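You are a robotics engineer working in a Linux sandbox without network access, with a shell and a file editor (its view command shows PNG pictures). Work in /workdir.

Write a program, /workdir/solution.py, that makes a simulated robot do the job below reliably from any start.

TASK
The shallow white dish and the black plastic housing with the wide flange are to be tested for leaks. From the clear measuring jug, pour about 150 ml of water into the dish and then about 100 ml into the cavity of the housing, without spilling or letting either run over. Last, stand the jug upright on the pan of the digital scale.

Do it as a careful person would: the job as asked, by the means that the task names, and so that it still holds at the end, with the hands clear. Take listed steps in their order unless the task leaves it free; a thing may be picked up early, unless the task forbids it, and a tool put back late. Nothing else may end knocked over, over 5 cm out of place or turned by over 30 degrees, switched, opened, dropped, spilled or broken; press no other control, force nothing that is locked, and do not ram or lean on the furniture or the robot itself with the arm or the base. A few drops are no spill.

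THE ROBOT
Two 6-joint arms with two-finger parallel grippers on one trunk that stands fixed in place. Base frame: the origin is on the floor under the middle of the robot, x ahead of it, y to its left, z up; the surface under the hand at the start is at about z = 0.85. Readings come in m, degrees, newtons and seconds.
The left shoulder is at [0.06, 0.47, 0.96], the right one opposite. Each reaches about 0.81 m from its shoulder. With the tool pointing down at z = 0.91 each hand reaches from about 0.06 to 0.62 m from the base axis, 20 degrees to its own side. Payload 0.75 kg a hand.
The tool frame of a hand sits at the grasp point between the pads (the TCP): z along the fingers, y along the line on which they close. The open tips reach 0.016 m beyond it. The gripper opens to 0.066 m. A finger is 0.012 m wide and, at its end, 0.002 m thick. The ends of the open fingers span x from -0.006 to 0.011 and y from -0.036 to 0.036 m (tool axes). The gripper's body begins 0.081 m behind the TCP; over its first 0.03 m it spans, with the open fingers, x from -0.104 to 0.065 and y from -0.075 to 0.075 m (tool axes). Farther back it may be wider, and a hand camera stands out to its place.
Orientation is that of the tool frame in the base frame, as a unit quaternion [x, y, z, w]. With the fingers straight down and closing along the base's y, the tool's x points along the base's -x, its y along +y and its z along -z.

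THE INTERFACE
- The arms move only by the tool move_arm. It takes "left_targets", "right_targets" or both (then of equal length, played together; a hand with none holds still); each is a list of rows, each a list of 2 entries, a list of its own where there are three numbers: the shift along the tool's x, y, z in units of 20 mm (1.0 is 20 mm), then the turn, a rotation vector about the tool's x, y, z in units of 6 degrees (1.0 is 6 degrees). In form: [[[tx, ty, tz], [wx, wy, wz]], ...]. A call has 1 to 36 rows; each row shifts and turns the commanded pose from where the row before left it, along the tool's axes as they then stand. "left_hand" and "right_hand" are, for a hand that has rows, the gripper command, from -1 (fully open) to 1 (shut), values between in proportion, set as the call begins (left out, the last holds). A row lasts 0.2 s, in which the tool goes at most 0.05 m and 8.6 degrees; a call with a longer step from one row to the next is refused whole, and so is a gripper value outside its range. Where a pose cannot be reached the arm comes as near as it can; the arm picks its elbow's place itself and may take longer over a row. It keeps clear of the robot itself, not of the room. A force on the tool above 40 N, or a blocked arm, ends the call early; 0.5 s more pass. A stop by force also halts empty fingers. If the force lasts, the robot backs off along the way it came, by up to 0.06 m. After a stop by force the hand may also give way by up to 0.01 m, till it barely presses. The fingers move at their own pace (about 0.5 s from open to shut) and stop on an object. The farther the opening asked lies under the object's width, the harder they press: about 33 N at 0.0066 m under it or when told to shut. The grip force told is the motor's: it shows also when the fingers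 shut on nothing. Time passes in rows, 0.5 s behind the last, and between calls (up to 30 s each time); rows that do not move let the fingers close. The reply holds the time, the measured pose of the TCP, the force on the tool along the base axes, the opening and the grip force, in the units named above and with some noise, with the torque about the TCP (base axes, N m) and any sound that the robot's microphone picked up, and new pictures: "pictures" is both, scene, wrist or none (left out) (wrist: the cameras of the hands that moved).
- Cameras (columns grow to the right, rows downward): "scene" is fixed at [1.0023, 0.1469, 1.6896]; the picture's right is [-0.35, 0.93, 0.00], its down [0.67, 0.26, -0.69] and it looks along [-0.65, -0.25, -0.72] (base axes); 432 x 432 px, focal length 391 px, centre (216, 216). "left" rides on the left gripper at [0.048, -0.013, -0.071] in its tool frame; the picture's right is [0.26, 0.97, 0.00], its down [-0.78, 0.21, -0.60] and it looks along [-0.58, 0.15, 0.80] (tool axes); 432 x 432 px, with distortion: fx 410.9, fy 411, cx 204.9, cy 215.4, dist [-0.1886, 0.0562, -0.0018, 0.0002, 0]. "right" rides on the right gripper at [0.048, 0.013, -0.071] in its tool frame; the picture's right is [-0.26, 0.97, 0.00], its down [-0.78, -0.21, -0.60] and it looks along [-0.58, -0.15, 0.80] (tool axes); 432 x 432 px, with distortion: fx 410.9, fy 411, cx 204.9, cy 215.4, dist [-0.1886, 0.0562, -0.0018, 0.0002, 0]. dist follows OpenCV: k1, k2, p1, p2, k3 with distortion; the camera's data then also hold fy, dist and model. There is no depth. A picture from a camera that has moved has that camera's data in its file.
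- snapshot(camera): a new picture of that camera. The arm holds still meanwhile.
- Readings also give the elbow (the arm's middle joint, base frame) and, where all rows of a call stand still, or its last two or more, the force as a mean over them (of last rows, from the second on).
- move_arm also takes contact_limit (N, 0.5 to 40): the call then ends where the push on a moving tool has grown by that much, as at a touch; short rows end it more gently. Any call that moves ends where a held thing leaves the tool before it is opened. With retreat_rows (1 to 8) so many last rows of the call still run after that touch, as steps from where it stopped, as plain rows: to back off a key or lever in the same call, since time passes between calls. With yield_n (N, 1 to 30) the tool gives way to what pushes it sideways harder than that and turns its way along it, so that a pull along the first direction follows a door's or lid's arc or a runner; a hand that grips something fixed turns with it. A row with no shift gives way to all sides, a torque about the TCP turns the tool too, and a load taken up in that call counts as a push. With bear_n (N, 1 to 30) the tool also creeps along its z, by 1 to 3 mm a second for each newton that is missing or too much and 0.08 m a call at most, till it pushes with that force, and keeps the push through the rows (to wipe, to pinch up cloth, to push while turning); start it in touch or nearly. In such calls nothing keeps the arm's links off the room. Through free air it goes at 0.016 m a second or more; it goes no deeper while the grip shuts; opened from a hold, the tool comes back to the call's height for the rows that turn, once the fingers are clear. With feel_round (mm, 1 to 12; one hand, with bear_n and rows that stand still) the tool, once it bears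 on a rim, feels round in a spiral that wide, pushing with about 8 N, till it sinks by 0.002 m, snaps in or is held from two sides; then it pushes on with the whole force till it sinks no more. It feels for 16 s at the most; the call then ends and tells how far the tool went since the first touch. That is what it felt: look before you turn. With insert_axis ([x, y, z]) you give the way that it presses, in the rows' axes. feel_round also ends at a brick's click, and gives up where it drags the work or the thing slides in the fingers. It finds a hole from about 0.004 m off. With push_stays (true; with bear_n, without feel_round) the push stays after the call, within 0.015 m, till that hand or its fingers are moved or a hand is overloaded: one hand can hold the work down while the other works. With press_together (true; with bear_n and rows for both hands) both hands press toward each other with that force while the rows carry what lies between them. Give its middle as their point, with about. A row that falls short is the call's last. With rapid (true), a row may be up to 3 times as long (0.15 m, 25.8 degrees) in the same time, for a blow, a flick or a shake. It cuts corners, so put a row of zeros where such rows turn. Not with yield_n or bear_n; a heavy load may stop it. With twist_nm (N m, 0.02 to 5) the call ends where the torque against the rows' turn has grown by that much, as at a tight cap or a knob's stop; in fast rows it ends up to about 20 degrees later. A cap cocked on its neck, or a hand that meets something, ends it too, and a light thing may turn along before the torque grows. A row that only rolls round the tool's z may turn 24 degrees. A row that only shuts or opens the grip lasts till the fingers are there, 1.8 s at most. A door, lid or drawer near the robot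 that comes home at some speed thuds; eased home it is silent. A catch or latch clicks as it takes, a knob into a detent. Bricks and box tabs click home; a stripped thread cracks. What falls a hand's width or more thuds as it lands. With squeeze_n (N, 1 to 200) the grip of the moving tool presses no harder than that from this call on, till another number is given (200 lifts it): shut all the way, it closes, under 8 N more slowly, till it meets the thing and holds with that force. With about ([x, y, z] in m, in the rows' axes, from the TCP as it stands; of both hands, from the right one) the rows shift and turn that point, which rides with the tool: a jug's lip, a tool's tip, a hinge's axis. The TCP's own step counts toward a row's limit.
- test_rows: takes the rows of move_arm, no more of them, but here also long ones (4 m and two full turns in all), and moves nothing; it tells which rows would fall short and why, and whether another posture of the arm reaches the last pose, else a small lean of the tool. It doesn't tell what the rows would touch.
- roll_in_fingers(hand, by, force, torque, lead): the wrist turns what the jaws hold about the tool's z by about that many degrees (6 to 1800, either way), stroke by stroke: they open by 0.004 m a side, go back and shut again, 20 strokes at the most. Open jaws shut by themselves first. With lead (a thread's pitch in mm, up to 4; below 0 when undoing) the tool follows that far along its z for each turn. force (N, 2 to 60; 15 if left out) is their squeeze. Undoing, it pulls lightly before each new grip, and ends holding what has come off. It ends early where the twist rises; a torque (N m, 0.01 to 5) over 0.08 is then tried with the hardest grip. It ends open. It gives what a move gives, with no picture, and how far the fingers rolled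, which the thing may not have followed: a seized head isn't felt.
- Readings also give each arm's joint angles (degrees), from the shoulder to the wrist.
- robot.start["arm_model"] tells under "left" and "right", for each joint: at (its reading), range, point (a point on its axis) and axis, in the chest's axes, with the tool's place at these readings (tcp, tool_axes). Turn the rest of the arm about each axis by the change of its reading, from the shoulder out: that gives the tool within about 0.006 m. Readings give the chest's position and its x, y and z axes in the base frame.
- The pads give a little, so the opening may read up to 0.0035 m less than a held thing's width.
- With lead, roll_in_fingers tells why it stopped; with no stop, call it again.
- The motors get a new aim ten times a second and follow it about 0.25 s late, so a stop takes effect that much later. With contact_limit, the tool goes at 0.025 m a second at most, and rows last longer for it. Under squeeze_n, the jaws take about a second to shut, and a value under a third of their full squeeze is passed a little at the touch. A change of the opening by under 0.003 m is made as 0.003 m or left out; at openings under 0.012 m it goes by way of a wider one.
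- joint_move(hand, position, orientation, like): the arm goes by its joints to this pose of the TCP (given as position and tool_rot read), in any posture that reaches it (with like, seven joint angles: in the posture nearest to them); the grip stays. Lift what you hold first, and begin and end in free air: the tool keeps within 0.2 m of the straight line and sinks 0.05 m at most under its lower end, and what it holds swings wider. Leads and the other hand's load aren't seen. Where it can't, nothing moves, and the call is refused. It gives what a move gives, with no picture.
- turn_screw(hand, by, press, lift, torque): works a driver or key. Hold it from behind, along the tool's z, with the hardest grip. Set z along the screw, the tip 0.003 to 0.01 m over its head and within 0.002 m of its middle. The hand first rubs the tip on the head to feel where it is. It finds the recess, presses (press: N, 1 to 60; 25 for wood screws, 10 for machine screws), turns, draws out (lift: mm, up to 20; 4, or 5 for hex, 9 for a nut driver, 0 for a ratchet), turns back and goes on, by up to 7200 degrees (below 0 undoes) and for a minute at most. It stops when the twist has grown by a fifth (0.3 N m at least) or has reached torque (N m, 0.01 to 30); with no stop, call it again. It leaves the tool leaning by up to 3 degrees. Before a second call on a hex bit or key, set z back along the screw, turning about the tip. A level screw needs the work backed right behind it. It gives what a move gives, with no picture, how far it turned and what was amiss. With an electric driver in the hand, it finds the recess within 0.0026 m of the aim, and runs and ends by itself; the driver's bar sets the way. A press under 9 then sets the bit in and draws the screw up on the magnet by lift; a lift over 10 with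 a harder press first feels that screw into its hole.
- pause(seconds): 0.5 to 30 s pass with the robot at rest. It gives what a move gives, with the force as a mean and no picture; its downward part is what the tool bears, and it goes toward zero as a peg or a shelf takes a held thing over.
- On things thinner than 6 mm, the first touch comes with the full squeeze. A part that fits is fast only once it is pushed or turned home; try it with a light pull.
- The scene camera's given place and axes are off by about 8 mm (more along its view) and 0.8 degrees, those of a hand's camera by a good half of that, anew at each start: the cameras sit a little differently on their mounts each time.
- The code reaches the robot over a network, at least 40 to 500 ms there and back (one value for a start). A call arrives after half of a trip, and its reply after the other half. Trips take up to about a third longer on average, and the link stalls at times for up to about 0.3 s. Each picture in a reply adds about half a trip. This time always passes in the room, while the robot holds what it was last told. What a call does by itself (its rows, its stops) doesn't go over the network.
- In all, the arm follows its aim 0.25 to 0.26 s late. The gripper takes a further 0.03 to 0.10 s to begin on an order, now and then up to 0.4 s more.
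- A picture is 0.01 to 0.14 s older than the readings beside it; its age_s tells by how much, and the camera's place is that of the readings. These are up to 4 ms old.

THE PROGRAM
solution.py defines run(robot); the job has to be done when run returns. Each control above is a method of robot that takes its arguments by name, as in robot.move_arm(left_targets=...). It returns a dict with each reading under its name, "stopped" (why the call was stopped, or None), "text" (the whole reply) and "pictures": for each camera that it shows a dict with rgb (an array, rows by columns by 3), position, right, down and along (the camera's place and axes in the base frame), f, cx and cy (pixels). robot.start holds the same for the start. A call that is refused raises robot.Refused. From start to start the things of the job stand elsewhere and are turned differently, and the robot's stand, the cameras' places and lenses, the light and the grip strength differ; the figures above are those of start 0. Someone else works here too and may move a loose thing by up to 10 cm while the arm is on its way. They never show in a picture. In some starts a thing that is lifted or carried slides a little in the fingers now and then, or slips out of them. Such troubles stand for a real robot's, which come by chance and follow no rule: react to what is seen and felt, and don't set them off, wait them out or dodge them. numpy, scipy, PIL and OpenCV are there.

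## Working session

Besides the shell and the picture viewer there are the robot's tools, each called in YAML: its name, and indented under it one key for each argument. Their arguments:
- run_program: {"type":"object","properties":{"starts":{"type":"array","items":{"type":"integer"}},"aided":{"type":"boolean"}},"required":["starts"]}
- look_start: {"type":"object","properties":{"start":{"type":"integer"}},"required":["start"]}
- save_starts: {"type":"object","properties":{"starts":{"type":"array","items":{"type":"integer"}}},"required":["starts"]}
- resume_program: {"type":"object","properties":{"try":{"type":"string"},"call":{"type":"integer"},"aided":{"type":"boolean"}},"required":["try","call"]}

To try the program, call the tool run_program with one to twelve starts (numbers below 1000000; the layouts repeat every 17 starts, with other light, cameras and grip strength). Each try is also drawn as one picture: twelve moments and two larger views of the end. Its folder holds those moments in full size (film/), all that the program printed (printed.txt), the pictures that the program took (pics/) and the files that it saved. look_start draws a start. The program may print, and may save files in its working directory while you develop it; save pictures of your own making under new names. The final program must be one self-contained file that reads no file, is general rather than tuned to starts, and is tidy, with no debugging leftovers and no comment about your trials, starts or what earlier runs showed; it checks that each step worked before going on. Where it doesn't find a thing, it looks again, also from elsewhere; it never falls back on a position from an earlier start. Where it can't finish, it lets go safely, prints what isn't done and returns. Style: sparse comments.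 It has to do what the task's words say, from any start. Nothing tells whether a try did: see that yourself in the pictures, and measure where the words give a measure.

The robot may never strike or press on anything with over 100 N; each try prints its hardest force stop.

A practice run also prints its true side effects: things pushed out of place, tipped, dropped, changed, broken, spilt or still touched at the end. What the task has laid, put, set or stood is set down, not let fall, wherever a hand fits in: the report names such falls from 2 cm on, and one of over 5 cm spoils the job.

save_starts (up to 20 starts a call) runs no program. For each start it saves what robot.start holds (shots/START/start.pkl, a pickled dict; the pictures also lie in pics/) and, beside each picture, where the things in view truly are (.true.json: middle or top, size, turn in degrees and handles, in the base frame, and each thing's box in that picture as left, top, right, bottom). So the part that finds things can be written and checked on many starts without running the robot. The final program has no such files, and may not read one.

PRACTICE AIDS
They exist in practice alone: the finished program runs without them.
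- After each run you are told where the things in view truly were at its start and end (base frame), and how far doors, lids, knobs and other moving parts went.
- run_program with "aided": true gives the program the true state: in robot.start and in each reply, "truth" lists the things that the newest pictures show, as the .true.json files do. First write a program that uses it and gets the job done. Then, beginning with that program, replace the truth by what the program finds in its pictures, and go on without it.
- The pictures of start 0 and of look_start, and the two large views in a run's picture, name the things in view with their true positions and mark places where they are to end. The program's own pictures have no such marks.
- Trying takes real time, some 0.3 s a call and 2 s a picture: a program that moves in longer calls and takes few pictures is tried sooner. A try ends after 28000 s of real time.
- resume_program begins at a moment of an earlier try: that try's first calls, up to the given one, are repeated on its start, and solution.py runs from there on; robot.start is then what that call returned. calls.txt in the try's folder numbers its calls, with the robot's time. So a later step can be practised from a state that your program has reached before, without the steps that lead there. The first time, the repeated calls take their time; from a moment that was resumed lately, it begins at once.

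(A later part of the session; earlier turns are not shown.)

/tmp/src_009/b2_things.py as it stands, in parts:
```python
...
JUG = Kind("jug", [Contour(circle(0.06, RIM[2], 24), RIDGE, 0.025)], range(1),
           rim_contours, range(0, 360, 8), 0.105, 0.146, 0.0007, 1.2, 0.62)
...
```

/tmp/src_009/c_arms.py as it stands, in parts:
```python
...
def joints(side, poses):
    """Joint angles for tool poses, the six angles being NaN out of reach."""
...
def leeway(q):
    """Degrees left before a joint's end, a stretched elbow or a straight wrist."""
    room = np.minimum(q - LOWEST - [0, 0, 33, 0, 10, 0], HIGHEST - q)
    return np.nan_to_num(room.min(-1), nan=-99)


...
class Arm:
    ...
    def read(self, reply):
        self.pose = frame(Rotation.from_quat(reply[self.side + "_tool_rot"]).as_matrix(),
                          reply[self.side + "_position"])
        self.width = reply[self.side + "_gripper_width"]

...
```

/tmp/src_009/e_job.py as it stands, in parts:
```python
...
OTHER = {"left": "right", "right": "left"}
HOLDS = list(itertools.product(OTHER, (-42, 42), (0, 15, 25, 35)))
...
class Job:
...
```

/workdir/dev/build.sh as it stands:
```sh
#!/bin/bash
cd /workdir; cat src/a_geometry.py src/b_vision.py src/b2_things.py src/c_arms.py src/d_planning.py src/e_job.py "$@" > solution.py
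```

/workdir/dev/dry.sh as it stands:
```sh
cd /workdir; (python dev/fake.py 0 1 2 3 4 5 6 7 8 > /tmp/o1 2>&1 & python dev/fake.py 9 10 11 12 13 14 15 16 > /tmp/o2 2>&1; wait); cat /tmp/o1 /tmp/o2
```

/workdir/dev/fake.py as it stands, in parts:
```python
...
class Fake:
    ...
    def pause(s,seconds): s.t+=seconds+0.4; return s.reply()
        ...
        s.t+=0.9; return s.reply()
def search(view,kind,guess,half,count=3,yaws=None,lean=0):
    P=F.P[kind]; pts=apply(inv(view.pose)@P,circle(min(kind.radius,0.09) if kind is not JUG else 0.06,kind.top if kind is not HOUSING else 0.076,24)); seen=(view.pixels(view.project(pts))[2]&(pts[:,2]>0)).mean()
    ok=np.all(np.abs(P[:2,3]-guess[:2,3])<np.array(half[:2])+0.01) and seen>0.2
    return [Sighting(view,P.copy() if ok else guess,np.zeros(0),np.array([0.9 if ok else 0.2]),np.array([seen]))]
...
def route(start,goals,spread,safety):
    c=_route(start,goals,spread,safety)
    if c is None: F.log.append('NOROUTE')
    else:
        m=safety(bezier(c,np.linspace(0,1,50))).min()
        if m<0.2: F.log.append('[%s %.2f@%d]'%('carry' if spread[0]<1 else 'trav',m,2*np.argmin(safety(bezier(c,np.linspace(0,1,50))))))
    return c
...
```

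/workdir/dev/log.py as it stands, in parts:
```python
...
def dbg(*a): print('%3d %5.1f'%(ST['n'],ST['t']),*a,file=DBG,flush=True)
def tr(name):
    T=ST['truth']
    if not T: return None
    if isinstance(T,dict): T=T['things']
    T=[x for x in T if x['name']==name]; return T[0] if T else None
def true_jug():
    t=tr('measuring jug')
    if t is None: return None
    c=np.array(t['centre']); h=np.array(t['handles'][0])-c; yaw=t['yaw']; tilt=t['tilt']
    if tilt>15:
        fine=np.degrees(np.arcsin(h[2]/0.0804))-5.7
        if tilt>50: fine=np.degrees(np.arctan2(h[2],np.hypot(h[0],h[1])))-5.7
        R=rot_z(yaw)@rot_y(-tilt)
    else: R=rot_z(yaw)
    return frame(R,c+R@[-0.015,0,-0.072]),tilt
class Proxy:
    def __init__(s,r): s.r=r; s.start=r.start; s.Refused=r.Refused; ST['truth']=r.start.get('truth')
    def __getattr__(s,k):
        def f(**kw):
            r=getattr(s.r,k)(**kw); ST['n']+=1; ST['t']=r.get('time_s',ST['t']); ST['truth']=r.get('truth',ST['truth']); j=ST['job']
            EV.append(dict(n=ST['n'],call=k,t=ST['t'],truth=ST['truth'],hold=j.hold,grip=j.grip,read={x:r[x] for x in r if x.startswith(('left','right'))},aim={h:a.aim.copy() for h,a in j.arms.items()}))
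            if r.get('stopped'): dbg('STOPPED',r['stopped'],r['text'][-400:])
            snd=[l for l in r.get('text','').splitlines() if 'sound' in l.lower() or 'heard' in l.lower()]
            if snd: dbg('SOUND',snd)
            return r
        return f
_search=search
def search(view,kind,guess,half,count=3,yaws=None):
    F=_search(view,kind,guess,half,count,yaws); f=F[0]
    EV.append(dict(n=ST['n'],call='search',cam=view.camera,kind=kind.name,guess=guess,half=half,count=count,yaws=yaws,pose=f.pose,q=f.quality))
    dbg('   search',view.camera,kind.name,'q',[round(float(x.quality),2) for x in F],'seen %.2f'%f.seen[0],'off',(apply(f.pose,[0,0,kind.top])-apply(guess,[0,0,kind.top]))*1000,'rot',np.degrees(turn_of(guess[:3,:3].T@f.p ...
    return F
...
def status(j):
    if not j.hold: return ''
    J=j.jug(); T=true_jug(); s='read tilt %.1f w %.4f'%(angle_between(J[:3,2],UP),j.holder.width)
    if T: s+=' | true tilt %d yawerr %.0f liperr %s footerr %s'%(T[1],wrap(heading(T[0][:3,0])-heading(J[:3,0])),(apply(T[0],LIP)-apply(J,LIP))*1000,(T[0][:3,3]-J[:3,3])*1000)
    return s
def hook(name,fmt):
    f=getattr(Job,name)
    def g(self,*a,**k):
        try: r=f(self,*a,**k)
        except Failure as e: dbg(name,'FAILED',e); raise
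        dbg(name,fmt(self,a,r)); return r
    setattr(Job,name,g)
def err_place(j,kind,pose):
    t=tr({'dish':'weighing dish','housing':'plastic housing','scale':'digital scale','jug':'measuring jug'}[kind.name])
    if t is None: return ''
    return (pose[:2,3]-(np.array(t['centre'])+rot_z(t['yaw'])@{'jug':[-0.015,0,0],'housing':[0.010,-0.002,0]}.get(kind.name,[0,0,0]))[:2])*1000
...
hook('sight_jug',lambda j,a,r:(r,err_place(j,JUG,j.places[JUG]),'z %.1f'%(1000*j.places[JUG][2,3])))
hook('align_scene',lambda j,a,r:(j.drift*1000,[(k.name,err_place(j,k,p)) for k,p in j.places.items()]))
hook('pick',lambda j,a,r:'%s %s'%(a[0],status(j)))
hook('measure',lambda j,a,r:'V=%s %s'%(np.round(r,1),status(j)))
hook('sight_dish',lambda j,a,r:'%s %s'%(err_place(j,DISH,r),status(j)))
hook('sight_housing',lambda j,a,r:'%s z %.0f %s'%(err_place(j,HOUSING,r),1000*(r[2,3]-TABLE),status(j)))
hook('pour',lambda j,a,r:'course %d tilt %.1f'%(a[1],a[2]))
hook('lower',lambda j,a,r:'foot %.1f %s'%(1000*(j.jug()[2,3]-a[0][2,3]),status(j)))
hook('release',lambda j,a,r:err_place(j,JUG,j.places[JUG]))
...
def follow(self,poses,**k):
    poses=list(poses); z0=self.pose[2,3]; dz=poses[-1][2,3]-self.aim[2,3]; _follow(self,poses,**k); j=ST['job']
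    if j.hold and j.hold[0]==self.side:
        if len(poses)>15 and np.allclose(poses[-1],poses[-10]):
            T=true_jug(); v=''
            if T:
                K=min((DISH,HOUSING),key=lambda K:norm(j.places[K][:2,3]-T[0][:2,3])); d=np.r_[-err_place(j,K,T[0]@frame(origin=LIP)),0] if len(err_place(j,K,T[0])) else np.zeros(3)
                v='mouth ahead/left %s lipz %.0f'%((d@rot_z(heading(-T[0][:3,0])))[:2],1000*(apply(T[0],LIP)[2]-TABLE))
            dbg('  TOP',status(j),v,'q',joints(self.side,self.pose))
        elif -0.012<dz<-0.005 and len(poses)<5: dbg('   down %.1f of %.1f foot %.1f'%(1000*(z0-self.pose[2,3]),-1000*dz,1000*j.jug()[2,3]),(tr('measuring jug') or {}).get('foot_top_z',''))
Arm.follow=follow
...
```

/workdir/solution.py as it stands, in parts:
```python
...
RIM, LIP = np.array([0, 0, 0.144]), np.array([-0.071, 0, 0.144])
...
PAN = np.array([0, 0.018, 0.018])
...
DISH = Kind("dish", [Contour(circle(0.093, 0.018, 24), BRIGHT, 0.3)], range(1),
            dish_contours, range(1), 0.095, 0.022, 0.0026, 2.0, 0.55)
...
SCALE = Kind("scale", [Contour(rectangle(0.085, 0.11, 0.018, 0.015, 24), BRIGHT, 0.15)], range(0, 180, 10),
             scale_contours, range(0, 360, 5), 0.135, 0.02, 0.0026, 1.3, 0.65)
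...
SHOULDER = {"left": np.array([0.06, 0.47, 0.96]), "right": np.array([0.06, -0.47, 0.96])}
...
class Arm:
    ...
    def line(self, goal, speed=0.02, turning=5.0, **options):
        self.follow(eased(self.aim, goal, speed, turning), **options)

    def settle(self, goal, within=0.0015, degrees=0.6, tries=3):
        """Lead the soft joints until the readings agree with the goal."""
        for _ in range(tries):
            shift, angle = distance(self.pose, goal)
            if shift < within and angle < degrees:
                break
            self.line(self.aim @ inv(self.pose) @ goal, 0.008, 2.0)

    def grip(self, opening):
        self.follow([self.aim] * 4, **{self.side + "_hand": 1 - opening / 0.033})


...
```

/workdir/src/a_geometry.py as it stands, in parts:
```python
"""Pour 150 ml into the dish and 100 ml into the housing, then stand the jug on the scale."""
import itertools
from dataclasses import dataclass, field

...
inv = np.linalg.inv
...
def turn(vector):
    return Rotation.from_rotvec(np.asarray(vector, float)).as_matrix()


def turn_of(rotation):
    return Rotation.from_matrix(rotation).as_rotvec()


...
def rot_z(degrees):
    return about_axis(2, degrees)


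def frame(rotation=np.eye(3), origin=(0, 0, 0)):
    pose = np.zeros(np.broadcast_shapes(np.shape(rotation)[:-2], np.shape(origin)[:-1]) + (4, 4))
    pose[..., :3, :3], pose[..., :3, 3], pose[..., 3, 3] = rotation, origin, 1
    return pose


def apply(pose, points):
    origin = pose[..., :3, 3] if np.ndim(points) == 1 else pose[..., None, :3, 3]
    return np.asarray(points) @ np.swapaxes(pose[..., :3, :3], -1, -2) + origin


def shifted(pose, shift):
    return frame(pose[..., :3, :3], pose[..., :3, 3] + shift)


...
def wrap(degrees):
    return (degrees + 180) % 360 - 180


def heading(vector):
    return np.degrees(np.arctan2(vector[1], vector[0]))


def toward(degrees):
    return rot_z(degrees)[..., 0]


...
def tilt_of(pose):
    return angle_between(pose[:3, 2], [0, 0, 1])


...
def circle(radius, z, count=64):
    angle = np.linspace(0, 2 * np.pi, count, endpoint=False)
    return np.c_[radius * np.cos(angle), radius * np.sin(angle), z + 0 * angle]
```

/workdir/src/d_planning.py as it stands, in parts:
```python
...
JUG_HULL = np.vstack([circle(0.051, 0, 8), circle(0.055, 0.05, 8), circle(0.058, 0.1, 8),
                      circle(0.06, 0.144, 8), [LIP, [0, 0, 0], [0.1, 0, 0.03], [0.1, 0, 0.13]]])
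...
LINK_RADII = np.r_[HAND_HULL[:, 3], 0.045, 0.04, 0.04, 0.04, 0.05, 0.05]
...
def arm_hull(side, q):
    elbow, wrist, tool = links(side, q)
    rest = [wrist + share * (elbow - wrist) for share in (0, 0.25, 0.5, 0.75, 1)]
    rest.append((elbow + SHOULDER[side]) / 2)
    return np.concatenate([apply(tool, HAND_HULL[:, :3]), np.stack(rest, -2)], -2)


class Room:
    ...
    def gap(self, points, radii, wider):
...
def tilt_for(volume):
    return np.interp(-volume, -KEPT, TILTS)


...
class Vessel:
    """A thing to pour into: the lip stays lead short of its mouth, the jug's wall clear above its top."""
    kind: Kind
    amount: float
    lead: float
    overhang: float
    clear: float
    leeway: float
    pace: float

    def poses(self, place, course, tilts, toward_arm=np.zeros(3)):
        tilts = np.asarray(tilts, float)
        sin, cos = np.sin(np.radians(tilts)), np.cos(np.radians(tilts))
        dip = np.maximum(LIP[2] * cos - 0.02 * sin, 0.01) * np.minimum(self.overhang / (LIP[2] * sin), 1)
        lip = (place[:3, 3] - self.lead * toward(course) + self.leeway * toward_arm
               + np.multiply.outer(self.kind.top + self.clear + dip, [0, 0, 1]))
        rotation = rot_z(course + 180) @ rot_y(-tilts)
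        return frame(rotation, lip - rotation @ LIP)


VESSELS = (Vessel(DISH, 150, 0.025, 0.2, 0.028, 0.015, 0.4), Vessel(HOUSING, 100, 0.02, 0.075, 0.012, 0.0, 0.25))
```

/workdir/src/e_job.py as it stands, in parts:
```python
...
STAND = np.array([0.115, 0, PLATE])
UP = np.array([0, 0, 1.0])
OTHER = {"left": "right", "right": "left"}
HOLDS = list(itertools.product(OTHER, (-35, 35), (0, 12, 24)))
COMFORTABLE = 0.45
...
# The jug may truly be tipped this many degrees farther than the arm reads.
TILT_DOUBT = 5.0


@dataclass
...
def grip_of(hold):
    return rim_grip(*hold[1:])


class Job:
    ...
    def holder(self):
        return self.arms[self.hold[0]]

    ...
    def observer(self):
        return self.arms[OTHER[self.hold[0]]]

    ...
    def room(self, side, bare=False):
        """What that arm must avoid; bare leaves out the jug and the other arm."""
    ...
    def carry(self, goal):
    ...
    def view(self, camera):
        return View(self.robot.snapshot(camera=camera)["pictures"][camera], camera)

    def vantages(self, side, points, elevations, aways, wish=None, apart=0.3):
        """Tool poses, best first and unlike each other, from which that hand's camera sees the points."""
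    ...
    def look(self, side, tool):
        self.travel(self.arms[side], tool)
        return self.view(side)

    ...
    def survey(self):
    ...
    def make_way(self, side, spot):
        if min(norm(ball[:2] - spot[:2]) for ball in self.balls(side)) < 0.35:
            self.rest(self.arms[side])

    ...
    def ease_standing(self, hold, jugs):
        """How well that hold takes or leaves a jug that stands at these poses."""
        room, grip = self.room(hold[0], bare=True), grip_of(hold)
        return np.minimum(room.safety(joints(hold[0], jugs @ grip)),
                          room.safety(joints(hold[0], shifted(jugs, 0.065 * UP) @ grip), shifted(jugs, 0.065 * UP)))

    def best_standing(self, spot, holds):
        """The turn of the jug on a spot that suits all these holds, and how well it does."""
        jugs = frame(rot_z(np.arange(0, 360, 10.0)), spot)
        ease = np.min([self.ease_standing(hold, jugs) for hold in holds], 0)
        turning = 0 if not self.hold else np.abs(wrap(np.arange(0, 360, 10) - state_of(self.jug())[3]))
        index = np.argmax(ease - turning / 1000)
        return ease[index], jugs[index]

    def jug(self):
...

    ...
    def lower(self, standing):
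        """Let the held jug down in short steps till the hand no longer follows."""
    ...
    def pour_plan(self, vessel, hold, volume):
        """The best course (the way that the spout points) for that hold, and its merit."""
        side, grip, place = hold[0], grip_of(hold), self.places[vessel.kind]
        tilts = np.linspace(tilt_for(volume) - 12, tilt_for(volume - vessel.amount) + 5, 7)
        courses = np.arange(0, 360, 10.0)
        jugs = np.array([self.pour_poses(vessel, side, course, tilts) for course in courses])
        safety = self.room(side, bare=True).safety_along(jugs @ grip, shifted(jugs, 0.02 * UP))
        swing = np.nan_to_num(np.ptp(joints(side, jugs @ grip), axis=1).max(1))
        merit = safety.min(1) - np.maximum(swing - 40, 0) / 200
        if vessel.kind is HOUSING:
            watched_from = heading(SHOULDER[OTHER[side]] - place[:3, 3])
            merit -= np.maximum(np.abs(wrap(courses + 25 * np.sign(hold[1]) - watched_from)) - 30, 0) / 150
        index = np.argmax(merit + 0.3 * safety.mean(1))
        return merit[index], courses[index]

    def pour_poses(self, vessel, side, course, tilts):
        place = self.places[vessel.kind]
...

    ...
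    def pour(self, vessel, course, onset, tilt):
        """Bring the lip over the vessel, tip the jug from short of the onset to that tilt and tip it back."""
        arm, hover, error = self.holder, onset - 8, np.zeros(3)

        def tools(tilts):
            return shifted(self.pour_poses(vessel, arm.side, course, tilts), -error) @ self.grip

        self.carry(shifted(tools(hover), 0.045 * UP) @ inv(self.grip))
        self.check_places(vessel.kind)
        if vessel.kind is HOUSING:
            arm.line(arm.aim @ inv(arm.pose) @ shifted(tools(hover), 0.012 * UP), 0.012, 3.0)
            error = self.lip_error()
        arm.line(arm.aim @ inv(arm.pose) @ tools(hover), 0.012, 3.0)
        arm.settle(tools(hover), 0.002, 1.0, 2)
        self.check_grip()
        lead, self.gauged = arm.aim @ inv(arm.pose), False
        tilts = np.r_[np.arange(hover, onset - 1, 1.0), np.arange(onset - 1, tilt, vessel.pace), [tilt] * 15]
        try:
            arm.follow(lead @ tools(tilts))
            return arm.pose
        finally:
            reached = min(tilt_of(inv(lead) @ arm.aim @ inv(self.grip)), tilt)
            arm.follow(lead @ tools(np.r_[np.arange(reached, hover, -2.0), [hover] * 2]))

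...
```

```bash
cd /workdir && python3 - <<'E'
s=open('src/e_job.py').read()
def rep(a,b,n=1):
    global s
    assert s.count(a)>=1,a
    s=s.replace(a,b)
rep("arm, hover, error = self.holder, onset - 8, np.zeros(3)","arm, hover, error = self.holder, onset - HOVER, np.zeros(3)")
rep("""        self.carry(shifted(tools(hover), 0.045 * UP) @ inv(self.grip))
""","""        self.carry(shifted(tools(hover), vessel.headroom * UP) @ inv(self.grip))
""")
rep("""        tilts = np.linspace(tilt_for(volume) - 12, tilt_for(volume - vessel.amount) + 5, 7)
        courses = np.arange(0, 360, 10.0)
        jugs = np.array([self.pour_poses(vessel, side, course, tilts) for course in courses])
""","""        tilts = np.linspace(tilt_for(volume) - TILT_DOUBT - HOVER, tilt_for(volume - vessel.amount) + 4, 7)
        courses = np.arange(0, 360, 10.0)
        jugs = np.array([self.pour_poses(vessel, side, course, tilts) for course in courses])
        jugs[:, 0, 2, 3] += vessel.headroom
""")
rep("TILT_DOUBT = 5.0\n","TILT_DOUBT = 5.0\nHOVER = 5.0\n")
open('src/e_job.py','w').write(s)
s=open('src/d_planning.py').read()
rep("    leeway: float\n    pace: float\n","    leeway: float\n    headroom: float\n    pace: float\n")
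rep("0.015, 0.4)","0.015, 0.0, 0.4)"); rep("0.0, 0.25)","0.0, 0.03, 0.25)")
open('src/d_planning.py','w').write(s)
s=open('dev/fake.py').read()
rep("F.log.append('[%s %.2f@%d]'%('carry' if spread[0]<1 else 'trav',m,","F.log.append('[%s %.2f@%d]'%('/'.join(f.function for f in __import__('inspect').stack()[2:4]),m,")
open('dev/fake.py','w').write(s)
E
sh dev/dry.sh 2>&1 | cut -c1-300 | sed 's/dish: .*Done.//'
```

```text
0 pick(r35/24) pour(c310 m0.81) p down pick(l35/0) pour(c200 m1.00) p p down pick(r-35/0) |  | t 381 pics 43 calls 155 cpu 3
1 pick(r35/0) pour(c290 m1.00) p down pick(l35/0) pour(c230 m1.00) p p down pick(r-35/0) |  | t 393 pics 43 calls 155 cpu 3
2 pick(r-35/12) pour(c110 m1.00) p down pick(l35/0) pour(c230 m1.00) p p down pick(r-35/0) |  | t 359 pics 43 calls 152 cpu 3
3 pick(r-35/12) [look/measure -0.01@0] pour(c110 m1.00) p p down pick(l35/0) pour(c240 m1.00) p p down pick(r-35/0) |  | t 407 pics 47 calls 167 cpu 3
4 pick(r35/12) pour(c300 m0.72) p down pick(l-35/0) pour(c240 m1.00) p down pick(r-35/0) |  | t 364 pics 37 calls 141 cpu 3
5 pick(r35/12) pour(c300 m1.00) p down pick(l35/0) pour(c210 m1.00) p |  | t 297 pics 34 calls 119 cpu 3
6 pick(r-35/12) pour(c130 m0.89) p p down pick(l-35/0) pour(c220 m0.88) p p down pick(r-35/0) |  | t 425 pics 47 calls 169 cpu 4
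7 pick(r-35/24) pour(c120 m0.38) p down pick(l35/12) pour(c260 m0.58) [measure/fill 0.15@0] p |  | t 281 pics 34 calls 118 cpu 3
8 pick(r35/0) pour(c300 m0.93) p down pick(l-35/0) pour(c230 m0.83) p down pick(r-35/0) |  | t 365 pics 37 calls 140 cpu 3
9 pick(r-35/24) pour(c120 m0.70) p down pick(l35/0) pour(c210 m1.00) p down pick(r-35/0) |  | t 314 pics 37 calls 134 cpu 3
10 pick(r-35/24) [look/measure -0.92@0] pour(c110 m0.69) p down pick(l35/0) pour(c200 m1.00) p down pick(r-35/0) |  | t 319 pics 37 calls 135 cpu 3
11 pick(r-35/12) [look/measure -1.29@0] pour(c110 m0.87) p down pick(l35/12) pour(c240 m0.81) p p down pick(r-35/0) |  | t 353 pics 43 calls 151 cpu 3
12 pick(r35/12) pour(c290 m0.72) p down pick(l35/0) pour(c220 m1.00) p |  | t 301 pics 34 calls 119 cpu 3
13 pick(r-35/12) pour(c130 m0.81) p p down pick(l35/0) pour(c200 m1.00) p p |  | t 352 pics 44 calls 148 cpu 3
14 pick(r35/24) pour(c300 m0.05) p p down pick(l35/0) pour(c200 m1.00) p p down pick(r-35/0) |  | t 413 pics 47 calls 167 cpu 4
15 pick(r35/24) pour(c300 m0.37) p down pick(l35/0) pour(c210 m1.00) p |  | t 286 pics 34 calls 117 cpu 3
16 pick(r35/0) pour(c290 m0.68) p down pick(l35/12) pour(c240 m0.81) p down pick(r-35/0) |  | t 319 pics 37 calls 134 cpu 3
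```

```bash
cd /workdir && cat > /tmp/p.py <<'E'
import sys; sys.argv=['x']
src=open('/workdir/dev/fake.py').read().split("if __name__")[0]; exec(src)
np.set_printoptions(precision=2)
for n in (7,14,15,9,10,16):
    F=Fake(n); j=Job(F); j.survey(); print(n,{k.name:p[:2,3] for k,p in j.places.items()})
    v=VESSELS[0]; out=[]
    for hold in itertools.product(OTHER,(-35,35,-57,57),(0,12,24,35)):
        m,c=j.pour_plan(v,hold,340); out.append((m,hold,c))
    for m,hold,c in sorted(out,reverse=True)[:5]+[o for o in sorted(out,reverse=True) if o[1] in HOLDS][:1]:
        tilts=np.linspace(tilt_for(340)-10,tilt_for(190)+4,7); J=j.pour_poses(v,hold[0],c,tilts); q=joints(hold[0],J@grip_of(hold)); R=j.room(hold[0],True)
        print('   %.2f'%m,hold,c,'q3',q[[0,-1],2].round(),'lee %.0f'%leeway(q).min(),'armgap %.0f'%(1000*R.gap(arm_hull(hold[0],q),LINK_RADII,0).min()),'juggap %.0f'%(1000*R.gap(apply(shifted(J,0.02*UP),JUG_HULL),0.,0).min()),'swing %.0f'%np.ptp(q,axis=0).max(),'pick %.2f'%j.ease_standing(hold,j.places[JUG]))
E
python3 /tmp/p.py
```

```text
7 {'jug': array([ 0.5 , -0.25]), 'scale': array([ 0.38, -0.04]), 'dish': array([ 0.56, -0.03]), 'housing': array([0.51, 0.2 ])}
   1.00 ('right', 57, 35) 320.0 q3 [55. 56.] lee 17 armgap 37 juggap 31 swing 19 pick -6.60
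   1.00 ('right', 35, 35) 320.0 q3 [60. 61.] lee 24 armgap 49 juggap 31 swing 20 pick -6.60
   0.73 ('right', -35, 35) 110.0 q3 [52. 48.] lee 13 armgap 44 juggap 22 swing 17 pick 1.00
   0.48 ('right', 35, 24) 320.0 q3 [42. 45.] lee 7 armgap 37 juggap 31 swing 21 pick -6.60
   0.45 ('left', -35, 35) 60.0 q3 [42. 57.] lee 7 armgap 41 juggap 35 swing 39 pick -6.60
   0.48 ('right', 35, 24) 320.0 q3 [42. 45.] lee 7 armgap 37 juggap 31 swing 21 pick -6.60
14 {'jug': array([ 0.38, -0.39]), 'scale': array([ 0.32, -0.16]), 'dish': array([ 0.64, -0.21]), 'housing': array([0.37, 0.21])}
   0.48 ('right', 57, 35) 300.0 q3 [70. 71.] lee 25 armgap 14 juggap 22 swing 18 pick 1.00
   0.46 ('right', -57, 35) 100.0 q3 [64. 64.] lee 21 armgap 15 juggap 14 swing 17 pick 1.00
   0.25 ('right', 57, 24) 300.0 q3 [60. 63.] lee 24 armgap 8 juggap 22 swing 19 pick 1.00
   0.22 ('right', -57, 24) 90.0 q3 [44. 38.] lee 3 armgap 7 juggap 10 swing 19 pick 1.00
   0.19 ('right', 35, 35) 300.0 q3 [73. 76.] lee 32 armgap 6 juggap 22 swing 20 pick 0.78
   0.07 ('right', 35, 24) 300.0 q3 [60. 64.] lee 25 armgap 2 juggap 22 swing 21 pick 1.00
15 {'jug': array([ 0.41, -0.27]), 'scale': array([0.33, 0.03]), 'dish': array([ 0.58, -0.03]), 'housing': array([0.37, 0.31])}
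   0.98 ('right', 35, 35) 320.0 q3 [51. 53.] lee 16 armgap 29 juggap 30 swing 20 pick 1.00
   0.68 ('right', 57, 35) 310.0 q3 [53. 57.] lee 17 armgap 24 juggap 20 swing 21 pick 0.69
   0.37 ('right', 57, 24) 300.0 q3 [46. 57.] lee 11 armgap 21 juggap 11 swing 26 pick 1.00
   0.35 ('right', -35, 35) 120.0 q3 [51. 52.] lee 16 armgap 40 juggap 11 swing 20 pick 1.00
   0.35 ('right', -57, 35) 120.0 q3 [44. 45.] lee 9 armgap 38 juggap 11 swing 19 pick 0.40
   0.35 ('right', 35, 24) 300.0 q3 [40. 56.] lee 5 armgap 30 juggap 11 swing 30 pick 1.00
9 {'jug': array([ 0.37, -0.29]), 'scale': array([ 0.32, -0.07]), 'dish': array([ 0.6 , -0.08]), 'housing': array([0.34, 0.31])}
   0.81 ('right', -35, 35) 120.0 q3 [62. 65.] lee 26 armgap 41 juggap 24 swing 21 pick 1.00
   0.81 ('right', -57, 35) 120.0 q3 [58. 60.] lee 19 armgap 32 juggap 24 swing 19 pick 1.00
   0.72 ('right', -57, 24) 120.0 q3 [46. 49.] lee 11 armgap 27 juggap 24 swing 20 pick 1.00
   0.69 ('right', -35, 24) 120.0 q3 [45. 50.] lee 10 armgap 33 juggap 24 swing 22 pick 1.00
   0.63 ('right', 35, 35) 330.0 q3 [50. 44.] lee 9 armgap 26 juggap 25 swing 17 pick 1.00
   0.69 ('right', -35, 24) 120.0 q3 [45. 50.] lee 10 armgap 33 juggap 24 swing 22 pick 1.00
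10 {'jug': array([ 0.37, -0.44]), 'scale': array([ 0.32, -0.15]), 'dish': array([ 0.62, -0.13]), 'housing': array([0.35, 0.23])}
   0.83 ('right', 35, 35) 320.0 q3 [58. 55.] lee 20 armgap 26 juggap 25 swing 17 pick 1.00
   0.69 ('right', -35, 35) 100.0 q3 [56. 52.] lee 17 armgap 34 juggap 21 swing 17 pick 1.00
   0.69 ('right', -35, 24) 110.0 q3 [46. 47.] lee 11 armgap 21 juggap 21 swing 20 pick 1.00
   0.69 ('right', -57, 35) 110.0 q3 [57. 57.] lee 17 armgap 53 juggap 21 swing 18 pick 1.00
   0.65 ('right', -57, 24) 110.0 q3 [45. 46.] lee 10 armgap 37 juggap 21 swing 19 pick 1.00
   0.69 ('right', -35, 24) 110.0 q3 [46. 47.] lee 11 armgap 21 juggap 21 swing 20 pick 1.00
16 {'jug': array([ 0.39, -0.47]), 'scale': array([ 0.32, -0.14]), 'dish': array([ 0.58, -0.2 ]), 'housing': array([0.44, 0.07])}
   1.00 ('right', 57, 35) 300.0 q3 [86. 88.] lee 33 armgap 52 juggap 36 swing 17 pick 1.00
   1.00 ('right', 57, 24) 300.0 q3 [78. 81.] lee 33 armgap 46 juggap 36 swing 19 pick 1.00
   1.00 ('right', 57, 12) 300.0 q3 [68. 73.] lee 33 armgap 40 juggap 36 swing 19 pick 1.00
   1.00 ('right', 35, 35) 300.0 q3 [87. 91.] lee 40 armgap 40 juggap 36 swing 20 pick 1.00
   1.00 ('right', -35, 35) 80.0 q3 [70. 63.] lee 16 armgap 51 juggap 36 swing 15 pick 0.50
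   0.97 ('right', 35, 24) 300.0 q3 [77. 81.] lee 38 armgap 29 juggap 36 swing 21 pick 1.00
```

```bash
cd /workdir && python3 - <<'E'
s=open('src/e_job.py').read()
def rep(a,b,n=1):
    global s
    assert s.count(a)>=1,a
    s=s.replace(a,b)
rep("HOLDS = list(itertools.product(OTHER, (-35, 35), (0, 12, 24)))","""# Ways to hold the jug: the hand, degrees round the rim from the handle, and the fingers' lean.
HOLDS = [(side, way * around, lean) for side in OTHER for way in (-1, 1)
         for around, lean in ((35, 0), (35, 12), (35, 24), (57, 35))]""")
open('src/e_job.py','w').write(s)
s=open('src/a_geometry.py').read()
rep("import itertools\nfrom dataclasses import dataclass, field","from dataclasses import dataclass")
open('src/a_geometry.py','w').write(s)
s=open('dev/log.py').read()
a=s.index("def true_jug"); b=s.index("class Proxy")
s=s[:a]+'''def true_jug(J=None,tcp=None,g=None):
    t=tr('measuring jug')
    if t is None: return None
    from scipy.optimize import least_squares
    c=np.array(t['centre']); h=np.array(t['handles'][0])
    def pose(x): return frame(turn(x[:3])@J[:3,:3],J[:3,3]+x[3:])
    def res(x):
        P=pose(x); return np.r_[(apply(P,[0.015,0,0.072])-c)/0.0004,(apply(P,[0.095,0,0.080])-h)/0.0004,(tilt_of(P)-t['tilt'])/0.4,x[:3]/0.1,(apply(P,g)-tcp)/0.012]
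    return pose(least_squares(res,np.zeros(6)).x),t['tilt']
'''+s[b:]
rep("""def search(view,kind,guess,half,count=3,yaws=None):
    F=_search(view,kind,guess,half,count,yaws)""","""def search(view,kind,guess,half,count=3,yaws=None,lean=0):
    F=_search(view,kind,guess,half,count,yaws,lean)""")
rep("count=count,yaws=yaws,","count=count,yaws=yaws,lean=lean,")
rep("    dbg('   search',view","    if not (view.camera=='scene' and kind is not JUG and f.quality>0.7): dbg('   search',view")
rep("J=j.jug(); T=true_jug(); s=","J=j.jug(); T=true_jug(J,j.holder.pose[:3,3],j.grip[:3,3]); s=")
rep("""' | true tilt %d yawerr %.0f liperr %s footerr %s'%(T[1],wrap(heading(T[0][:3,0])-heading(J[:3,0])),""","""' | true tilt %d rot %s liperr %s footerr %s'%(T[1],np.degrees(turn_of(J[:3,:3].T@T[0][:3,:3])),""")
rep("""hook('align_scene',lambda j,a,r:(j.drift*1000,[(k.name,err_place(j,k,p)) for k,p in j.places.items()]))
""","""hook('scene_drift',lambda j,a,r:None if r is None else r*1000)
""")
rep("hook('pick',lambda j,a,r:'%s %s'%(a[0],status(j)))","hook('pick',lambda j,a,r:'%s %s %s'%(a[0],status(j),' '.join('%s %s'%(k.name,err_place(j,k,p)) for k,p in j.places.items())))")
rep("'V=%s %s'%(np.round(r,1),status(j))","'V=%.1f %s grip %s %s'%(j.volume,status(j),1000*(j.grip[:3,3]-grip_of(j.hold)[:3,3]),np.degrees(turn_of(grip_of(j.hold)[:3,:3]@j.grip[:3,:3].T)))")
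a=s.index("hook('sight_dish'"); b=s.index("hook('lower'")
s=s[:a]+'''hook('check_places',lambda j,a,r:'%s %s'%(err_place(j,a[0],j.places[a[0]]),status(j)))
hook('lip_error',lambda j,a,r:'%s truth(+housing err) %s'%(1000*r,status(j)))
hook('pour',lambda j,a,r:'course %d onset %.1f tilt %.1f'%(a[1],a[2],a[3]))
'''+s[b:]
rep("            T=true_jug(); v=''","            T=true_jug(j.jug(),self.pose[:3,3],j.grip[:3,3]); v=''")
rep("(d@rot_z(heading(-T[0][:3,0])))[:2]","(d@rot_z(heading(T[0][:3,2])))[:2]")
rep("dbg('STOPPED',r['stopped'],r['text'][-400:])","dbg('STOPPED',r['stopped'][:100])")
rep("""        elif -0.012<dz<-0.005 and len(poses)<5: dbg('   down %.1f of %.1f foot %.1f'""","""        elif -0.0095<dz<-0.0065 and len(poses)<5: dbg('   down %.1f of %.1f foot %.1f'""")
rep("except Failure as e: dbg(name,'FAILED',e); raise","except Failure as e: dbg(name,'FAILED',str(e)[:90]); raise")
open('dev/log.py','w').write(s)
open('dev/weigh.py','w').write('''

# ---- dev calibration
def lcd(j,tag):
    pts=apply(j.places[SCALE],circle(0.03,0.018,8)+[0,-0.088,0])
    j.view('scene'); EV.append(dict(n=ST['n'],call='mark',tag='lcd '+tag,scale=j.places[SCALE]))
def weigh(j,tag):
    ease,goal=j.best_standing(apply(j.places[SCALE],PAN),[j.hold])
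    if ease<0.15: return dbg('NO WEIGH',tag)
    arm=j.holder; j.make_way(j.observer.side,goal[:3,3]); j.carry(shifted(goal,0.05*UP)); j.lower(goal)
    here=arm.pose.copy(); arm.line(shifted(arm.aim,0.006*UP),0.004); arm.grip(0.04); arm.settle(here,0.002,1,2); j.robot.pause(seconds=1.5); lcd(j,tag); arm.grip(0.0)
    arm.line(shifted(arm.aim,0.065*UP),0.012); j.gauged=False; dbg('WEIGHED',tag)
def extra(j,tag):
    inward=heading(STAND-SHOULDER[j.hold[0]]); J=j.jug(); side=j.observer.side
    for el,aw in (((25,30),(0.28,0.32)),((35,),(0.25,0.28)),((56,),(0.3,0.34))):
        pts=apply(J,np.vstack([circle(0.05,0,8),circle(0.07,RIM[2],12)]))
        for tool in j.vantages(side,pts,el,aw,lambda ways:3*ways@toward(inward))[:1]:
            try: j.look(side,tool); EV.append(dict(n=ST['n'],call='mark',tag='extra '+tag,guess=J))
            except Setback as e: dbg('extra failed',e)
_measure=Job.measure; _fill=Job.fill
def measure(self):
    first=self.volume is None
    if first: weigh(self,'0')
    _measure(self)
    if first: extra(self,'0')
def fill(self,v):
    _fill(self,v); k='1' if v.kind is DISH else '2'; extra(self,k)
    if k=='1':
        weigh(self,'1')
Job.measure=measure; Job.fill=fill
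_on_pan=Job.on_pan
def on_pan(self):
    r=_on_pan(self); lcd(self,'2'); return r
Job.on_pan=on_pan
''')
E
sh dev/dry.sh 2>&1 | cut -c1-300 | sed 's/dish: .*Done.//' | grep -E "^(7|14|15) |Trace|Err"; dev/build.sh dev/log.py dev/weigh.py; python3 -c "
import ast;ast.parse(open('/workdir/solution.py').read())"; python3 -m pyflakes solution.py 2>/dev/null | head
```

```text
7 pick(r-35/24) down pick(r57/35) pick(r57/35) pick(r57/35) pick(r57/35) pick(r57/35) pick(r57/35) pick(r57/35) pick(r57/35) pick(r57/35) pick(r57/35) pick(r57/35) pick(r57/35) pick(r57/35) pick(r57/35) pick(r57/35) pick(r57/35) pick(r57/35) pick(r57/35) pick(r57/35) pick(r57/35) pick(r57/35) pick(r
14 pick(r-57/35) pour(c100 m0.48) p p down pick(l35/0) pour(c200 m1.00) p p down pick(r-35/0) |  | t 394 pics 47 calls 165 cpu 3
15 pick(r57/35) pick(r57/35) pick(r57/35) pick(r57/35) pick(r57/35) pick(r57/35) pick(r57/35) pick(r57/35) pick(r57/35) pick(r57/35) pick(r57/35) pick(r57/35) pick(r57/35) pick(r57/35) pick(r57/35) pick(r57/35) pick(r57/35) pick(r57/35) pick(r57/35) pick(r57/35) pick(r57/35) pick(r57/35) pick(r57/35
```

run_program:
  starts: [1,14]
  aided: true

```text
start 1: the program ran to its end; ended at 673 s after 272 calls; force stops 0; side effects: spilled 10 ml or g; something was spilt; picture: runs/010_start1/film.png
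truly, at the start (base frame, m): measuring jug middle [0.324, -0.396, 0.922], turned 60.0 degrees; weighing dish middle [0.553, -0.159, 0.861], turned -89.0 degrees; plastic housing middle [0.416, 0.126, 0.9], turned 125.0 degrees; digital scale pan top [0.325, -0.117, 0.868], turned 0.0 degrees; round part middle [0.349, 0.691, 0.884], turned -150.0 degrees; round part middle [0.516, 0.691, 0.884], turned -160.0 degrees; digital scale middle [0.325, -0.135, 0.859], turned 0.0 degrees; infeed tray middle [0.43, 0.773, 0.862], turned -90.0 degrees
truly, at the end (base frame, m): measuring jug middle [0.335, -0.109, 0.94], turned 48.0 degrees; weighing dish middle [0.553, -0.159, 0.861], turned -89.0 degrees; plastic housing middle [0.416, 0.126, 0.9], turned 125.0 degrees; digital scale pan top [0.325, -0.117, 0.868], turned 0.0 degrees; round part middle [0.349, 0.691, 0.884], turned -150.0 degrees; digital scale middle [0.325, -0.135, 0.859], turned 0.0 degrees; digital scale tare button middle [0.38, -0.221, 0.869], slid to -0.0 (shut 0.0, open 0.002); round part middle [0.516, 0.691, 0.884], turned -160.0 degrees
truly, parts that move: digital scale tare button slides from 0 (shut) to 2 (open) mm: -0 at the start, -0 to -0 on the way, -0 at the end; first chain link turns from -4 (shut) to 46 (open) degrees: 1.5 at the start, 1.5 to 1.5 on the way, 1.5 at the end; second chain link turns from -4 (shut) to 46 (open) degrees: -1.7 at the start, -1.7 to -1.7 on the way, -1.7 at the end; third chain link turns from -4 (shut) to 46 (open) degrees: 44.4 at the start, 44.4 to 44.4 on the way, 44.4 at the end; fourth chain link turns from -4 (shut) to 46 (open) degrees: 45.6 at the start, 45.6 to 45.6 on the way, 45.6 at the end; fifth chain link turns from -4 (shut)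 to 46 (open) degrees: 45.6 at the start, 45.6 to 45.6 on the way, 45.6 at the end; sixth chain link turns from -4 (shut) to 46 (open) degrees: 44.5 at the start, 44.5 to 44.5 on the way, 44.5 at the end; ninth chain link turns from -4 (shut) to 46 (open) degrees: 0 at the start, 0 to 0 on the way, 0 at the end
dish: 155 ml
housing: 99 ml
Done.

start 14: the program ran to its end; ended at 691 s after 304 calls; force stops 0; side effects: none; picture: runs/010_start14/film.png
truly, at the start (base frame, m): measuring jug middle [0.38, -0.4, 0.922], turned -72.0 degrees; weighing dish middle [0.638, -0.21, 0.861], turned 119.0 degrees; plastic housing middle [0.366, 0.224, 0.9], turned -58.0 degrees; digital scale pan top [0.325, -0.138, 0.868], turned 0.0 degrees; digital scale middle [0.325, -0.156, 0.859], turned 0.0 degrees; digital scale tare button middle [0.38, -0.242, 0.869], slid to -0.0 (shut 0.0, open 0.002); round part middle [0.349, 0.591, 0.884], turned -150.0 degrees; round part middle [0.515, 0.591, 0.884], turned -160.0 degrees; infeed tray middle [0.43, 0.673, 0.862], turned -90.0 degrees; round part middle [0.349, 0.758, 0.884], turned -135.0 degrees
truly, at the end (base frame, m): measuring jug middle [0.334, -0.123, 0.94], turned 54.0 degrees; weighing dish middle [0.638, -0.21, 0.861], turned 119.0 degrees; plastic housing middle [0.366, 0.224, 0.9], turned -58.0 degrees; digital scale pan top [0.325, -0.138, 0.868], turned 0.0 degrees; round part middle [0.349, 0.591, 0.884], turned -150.0 degrees; digital scale tare button middle [0.38, -0.242, 0.869], slid to -0.0 (shut 0.0, open 0.002); digital scale middle [0.325, -0.156, 0.859], turned 0.0 degrees; round part middle [0.515, 0.591, 0.884], turned -160.0 degrees; infeed tray middle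 [0.43, 0.673, 0.862], turned -90.0 degrees
truly, parts that move: digital scale tare button slides from 0 (shut) to 2 (open) mm: -0 at the start, -0 to -0 on the way, -0 at the end; twelfth chain link turns from -4 (shut) to 46 (open) degrees: -0 at the start, -0 to -0 on the way, -0 at the end; last chain link turns from -4 (shut) to 46 (open) degrees: -0 at the start, -0 to -0 on the way, -0 at the end; eleventh chain link turns from -4 (shut) to 46 (open) degrees: -0 at the start, -0 to -0 on the way, -0 at the end; first chain link turns from -4 (shut) to 46 (open) degrees: 1.5 at the start, 1.5 to 1.5 on the way, 1.5 at the end; tenth chain link turns from -4 (shut) to 46 (open) degrees: 0 at the start, 0 to 0 on the way, 0 at the end; ninth chain link turns from -4 (shut) to 46 (open) degrees: 0 at the start, 0 to 0 on the way, 0 at the end; second chain link turns from -4 (shut) to 46 (open) degrees: -1.7 at the start, -1.7 to -1.7 on the way, -1.7 at the end
dish: 160 ml
housing: 105 ml
Done.
```

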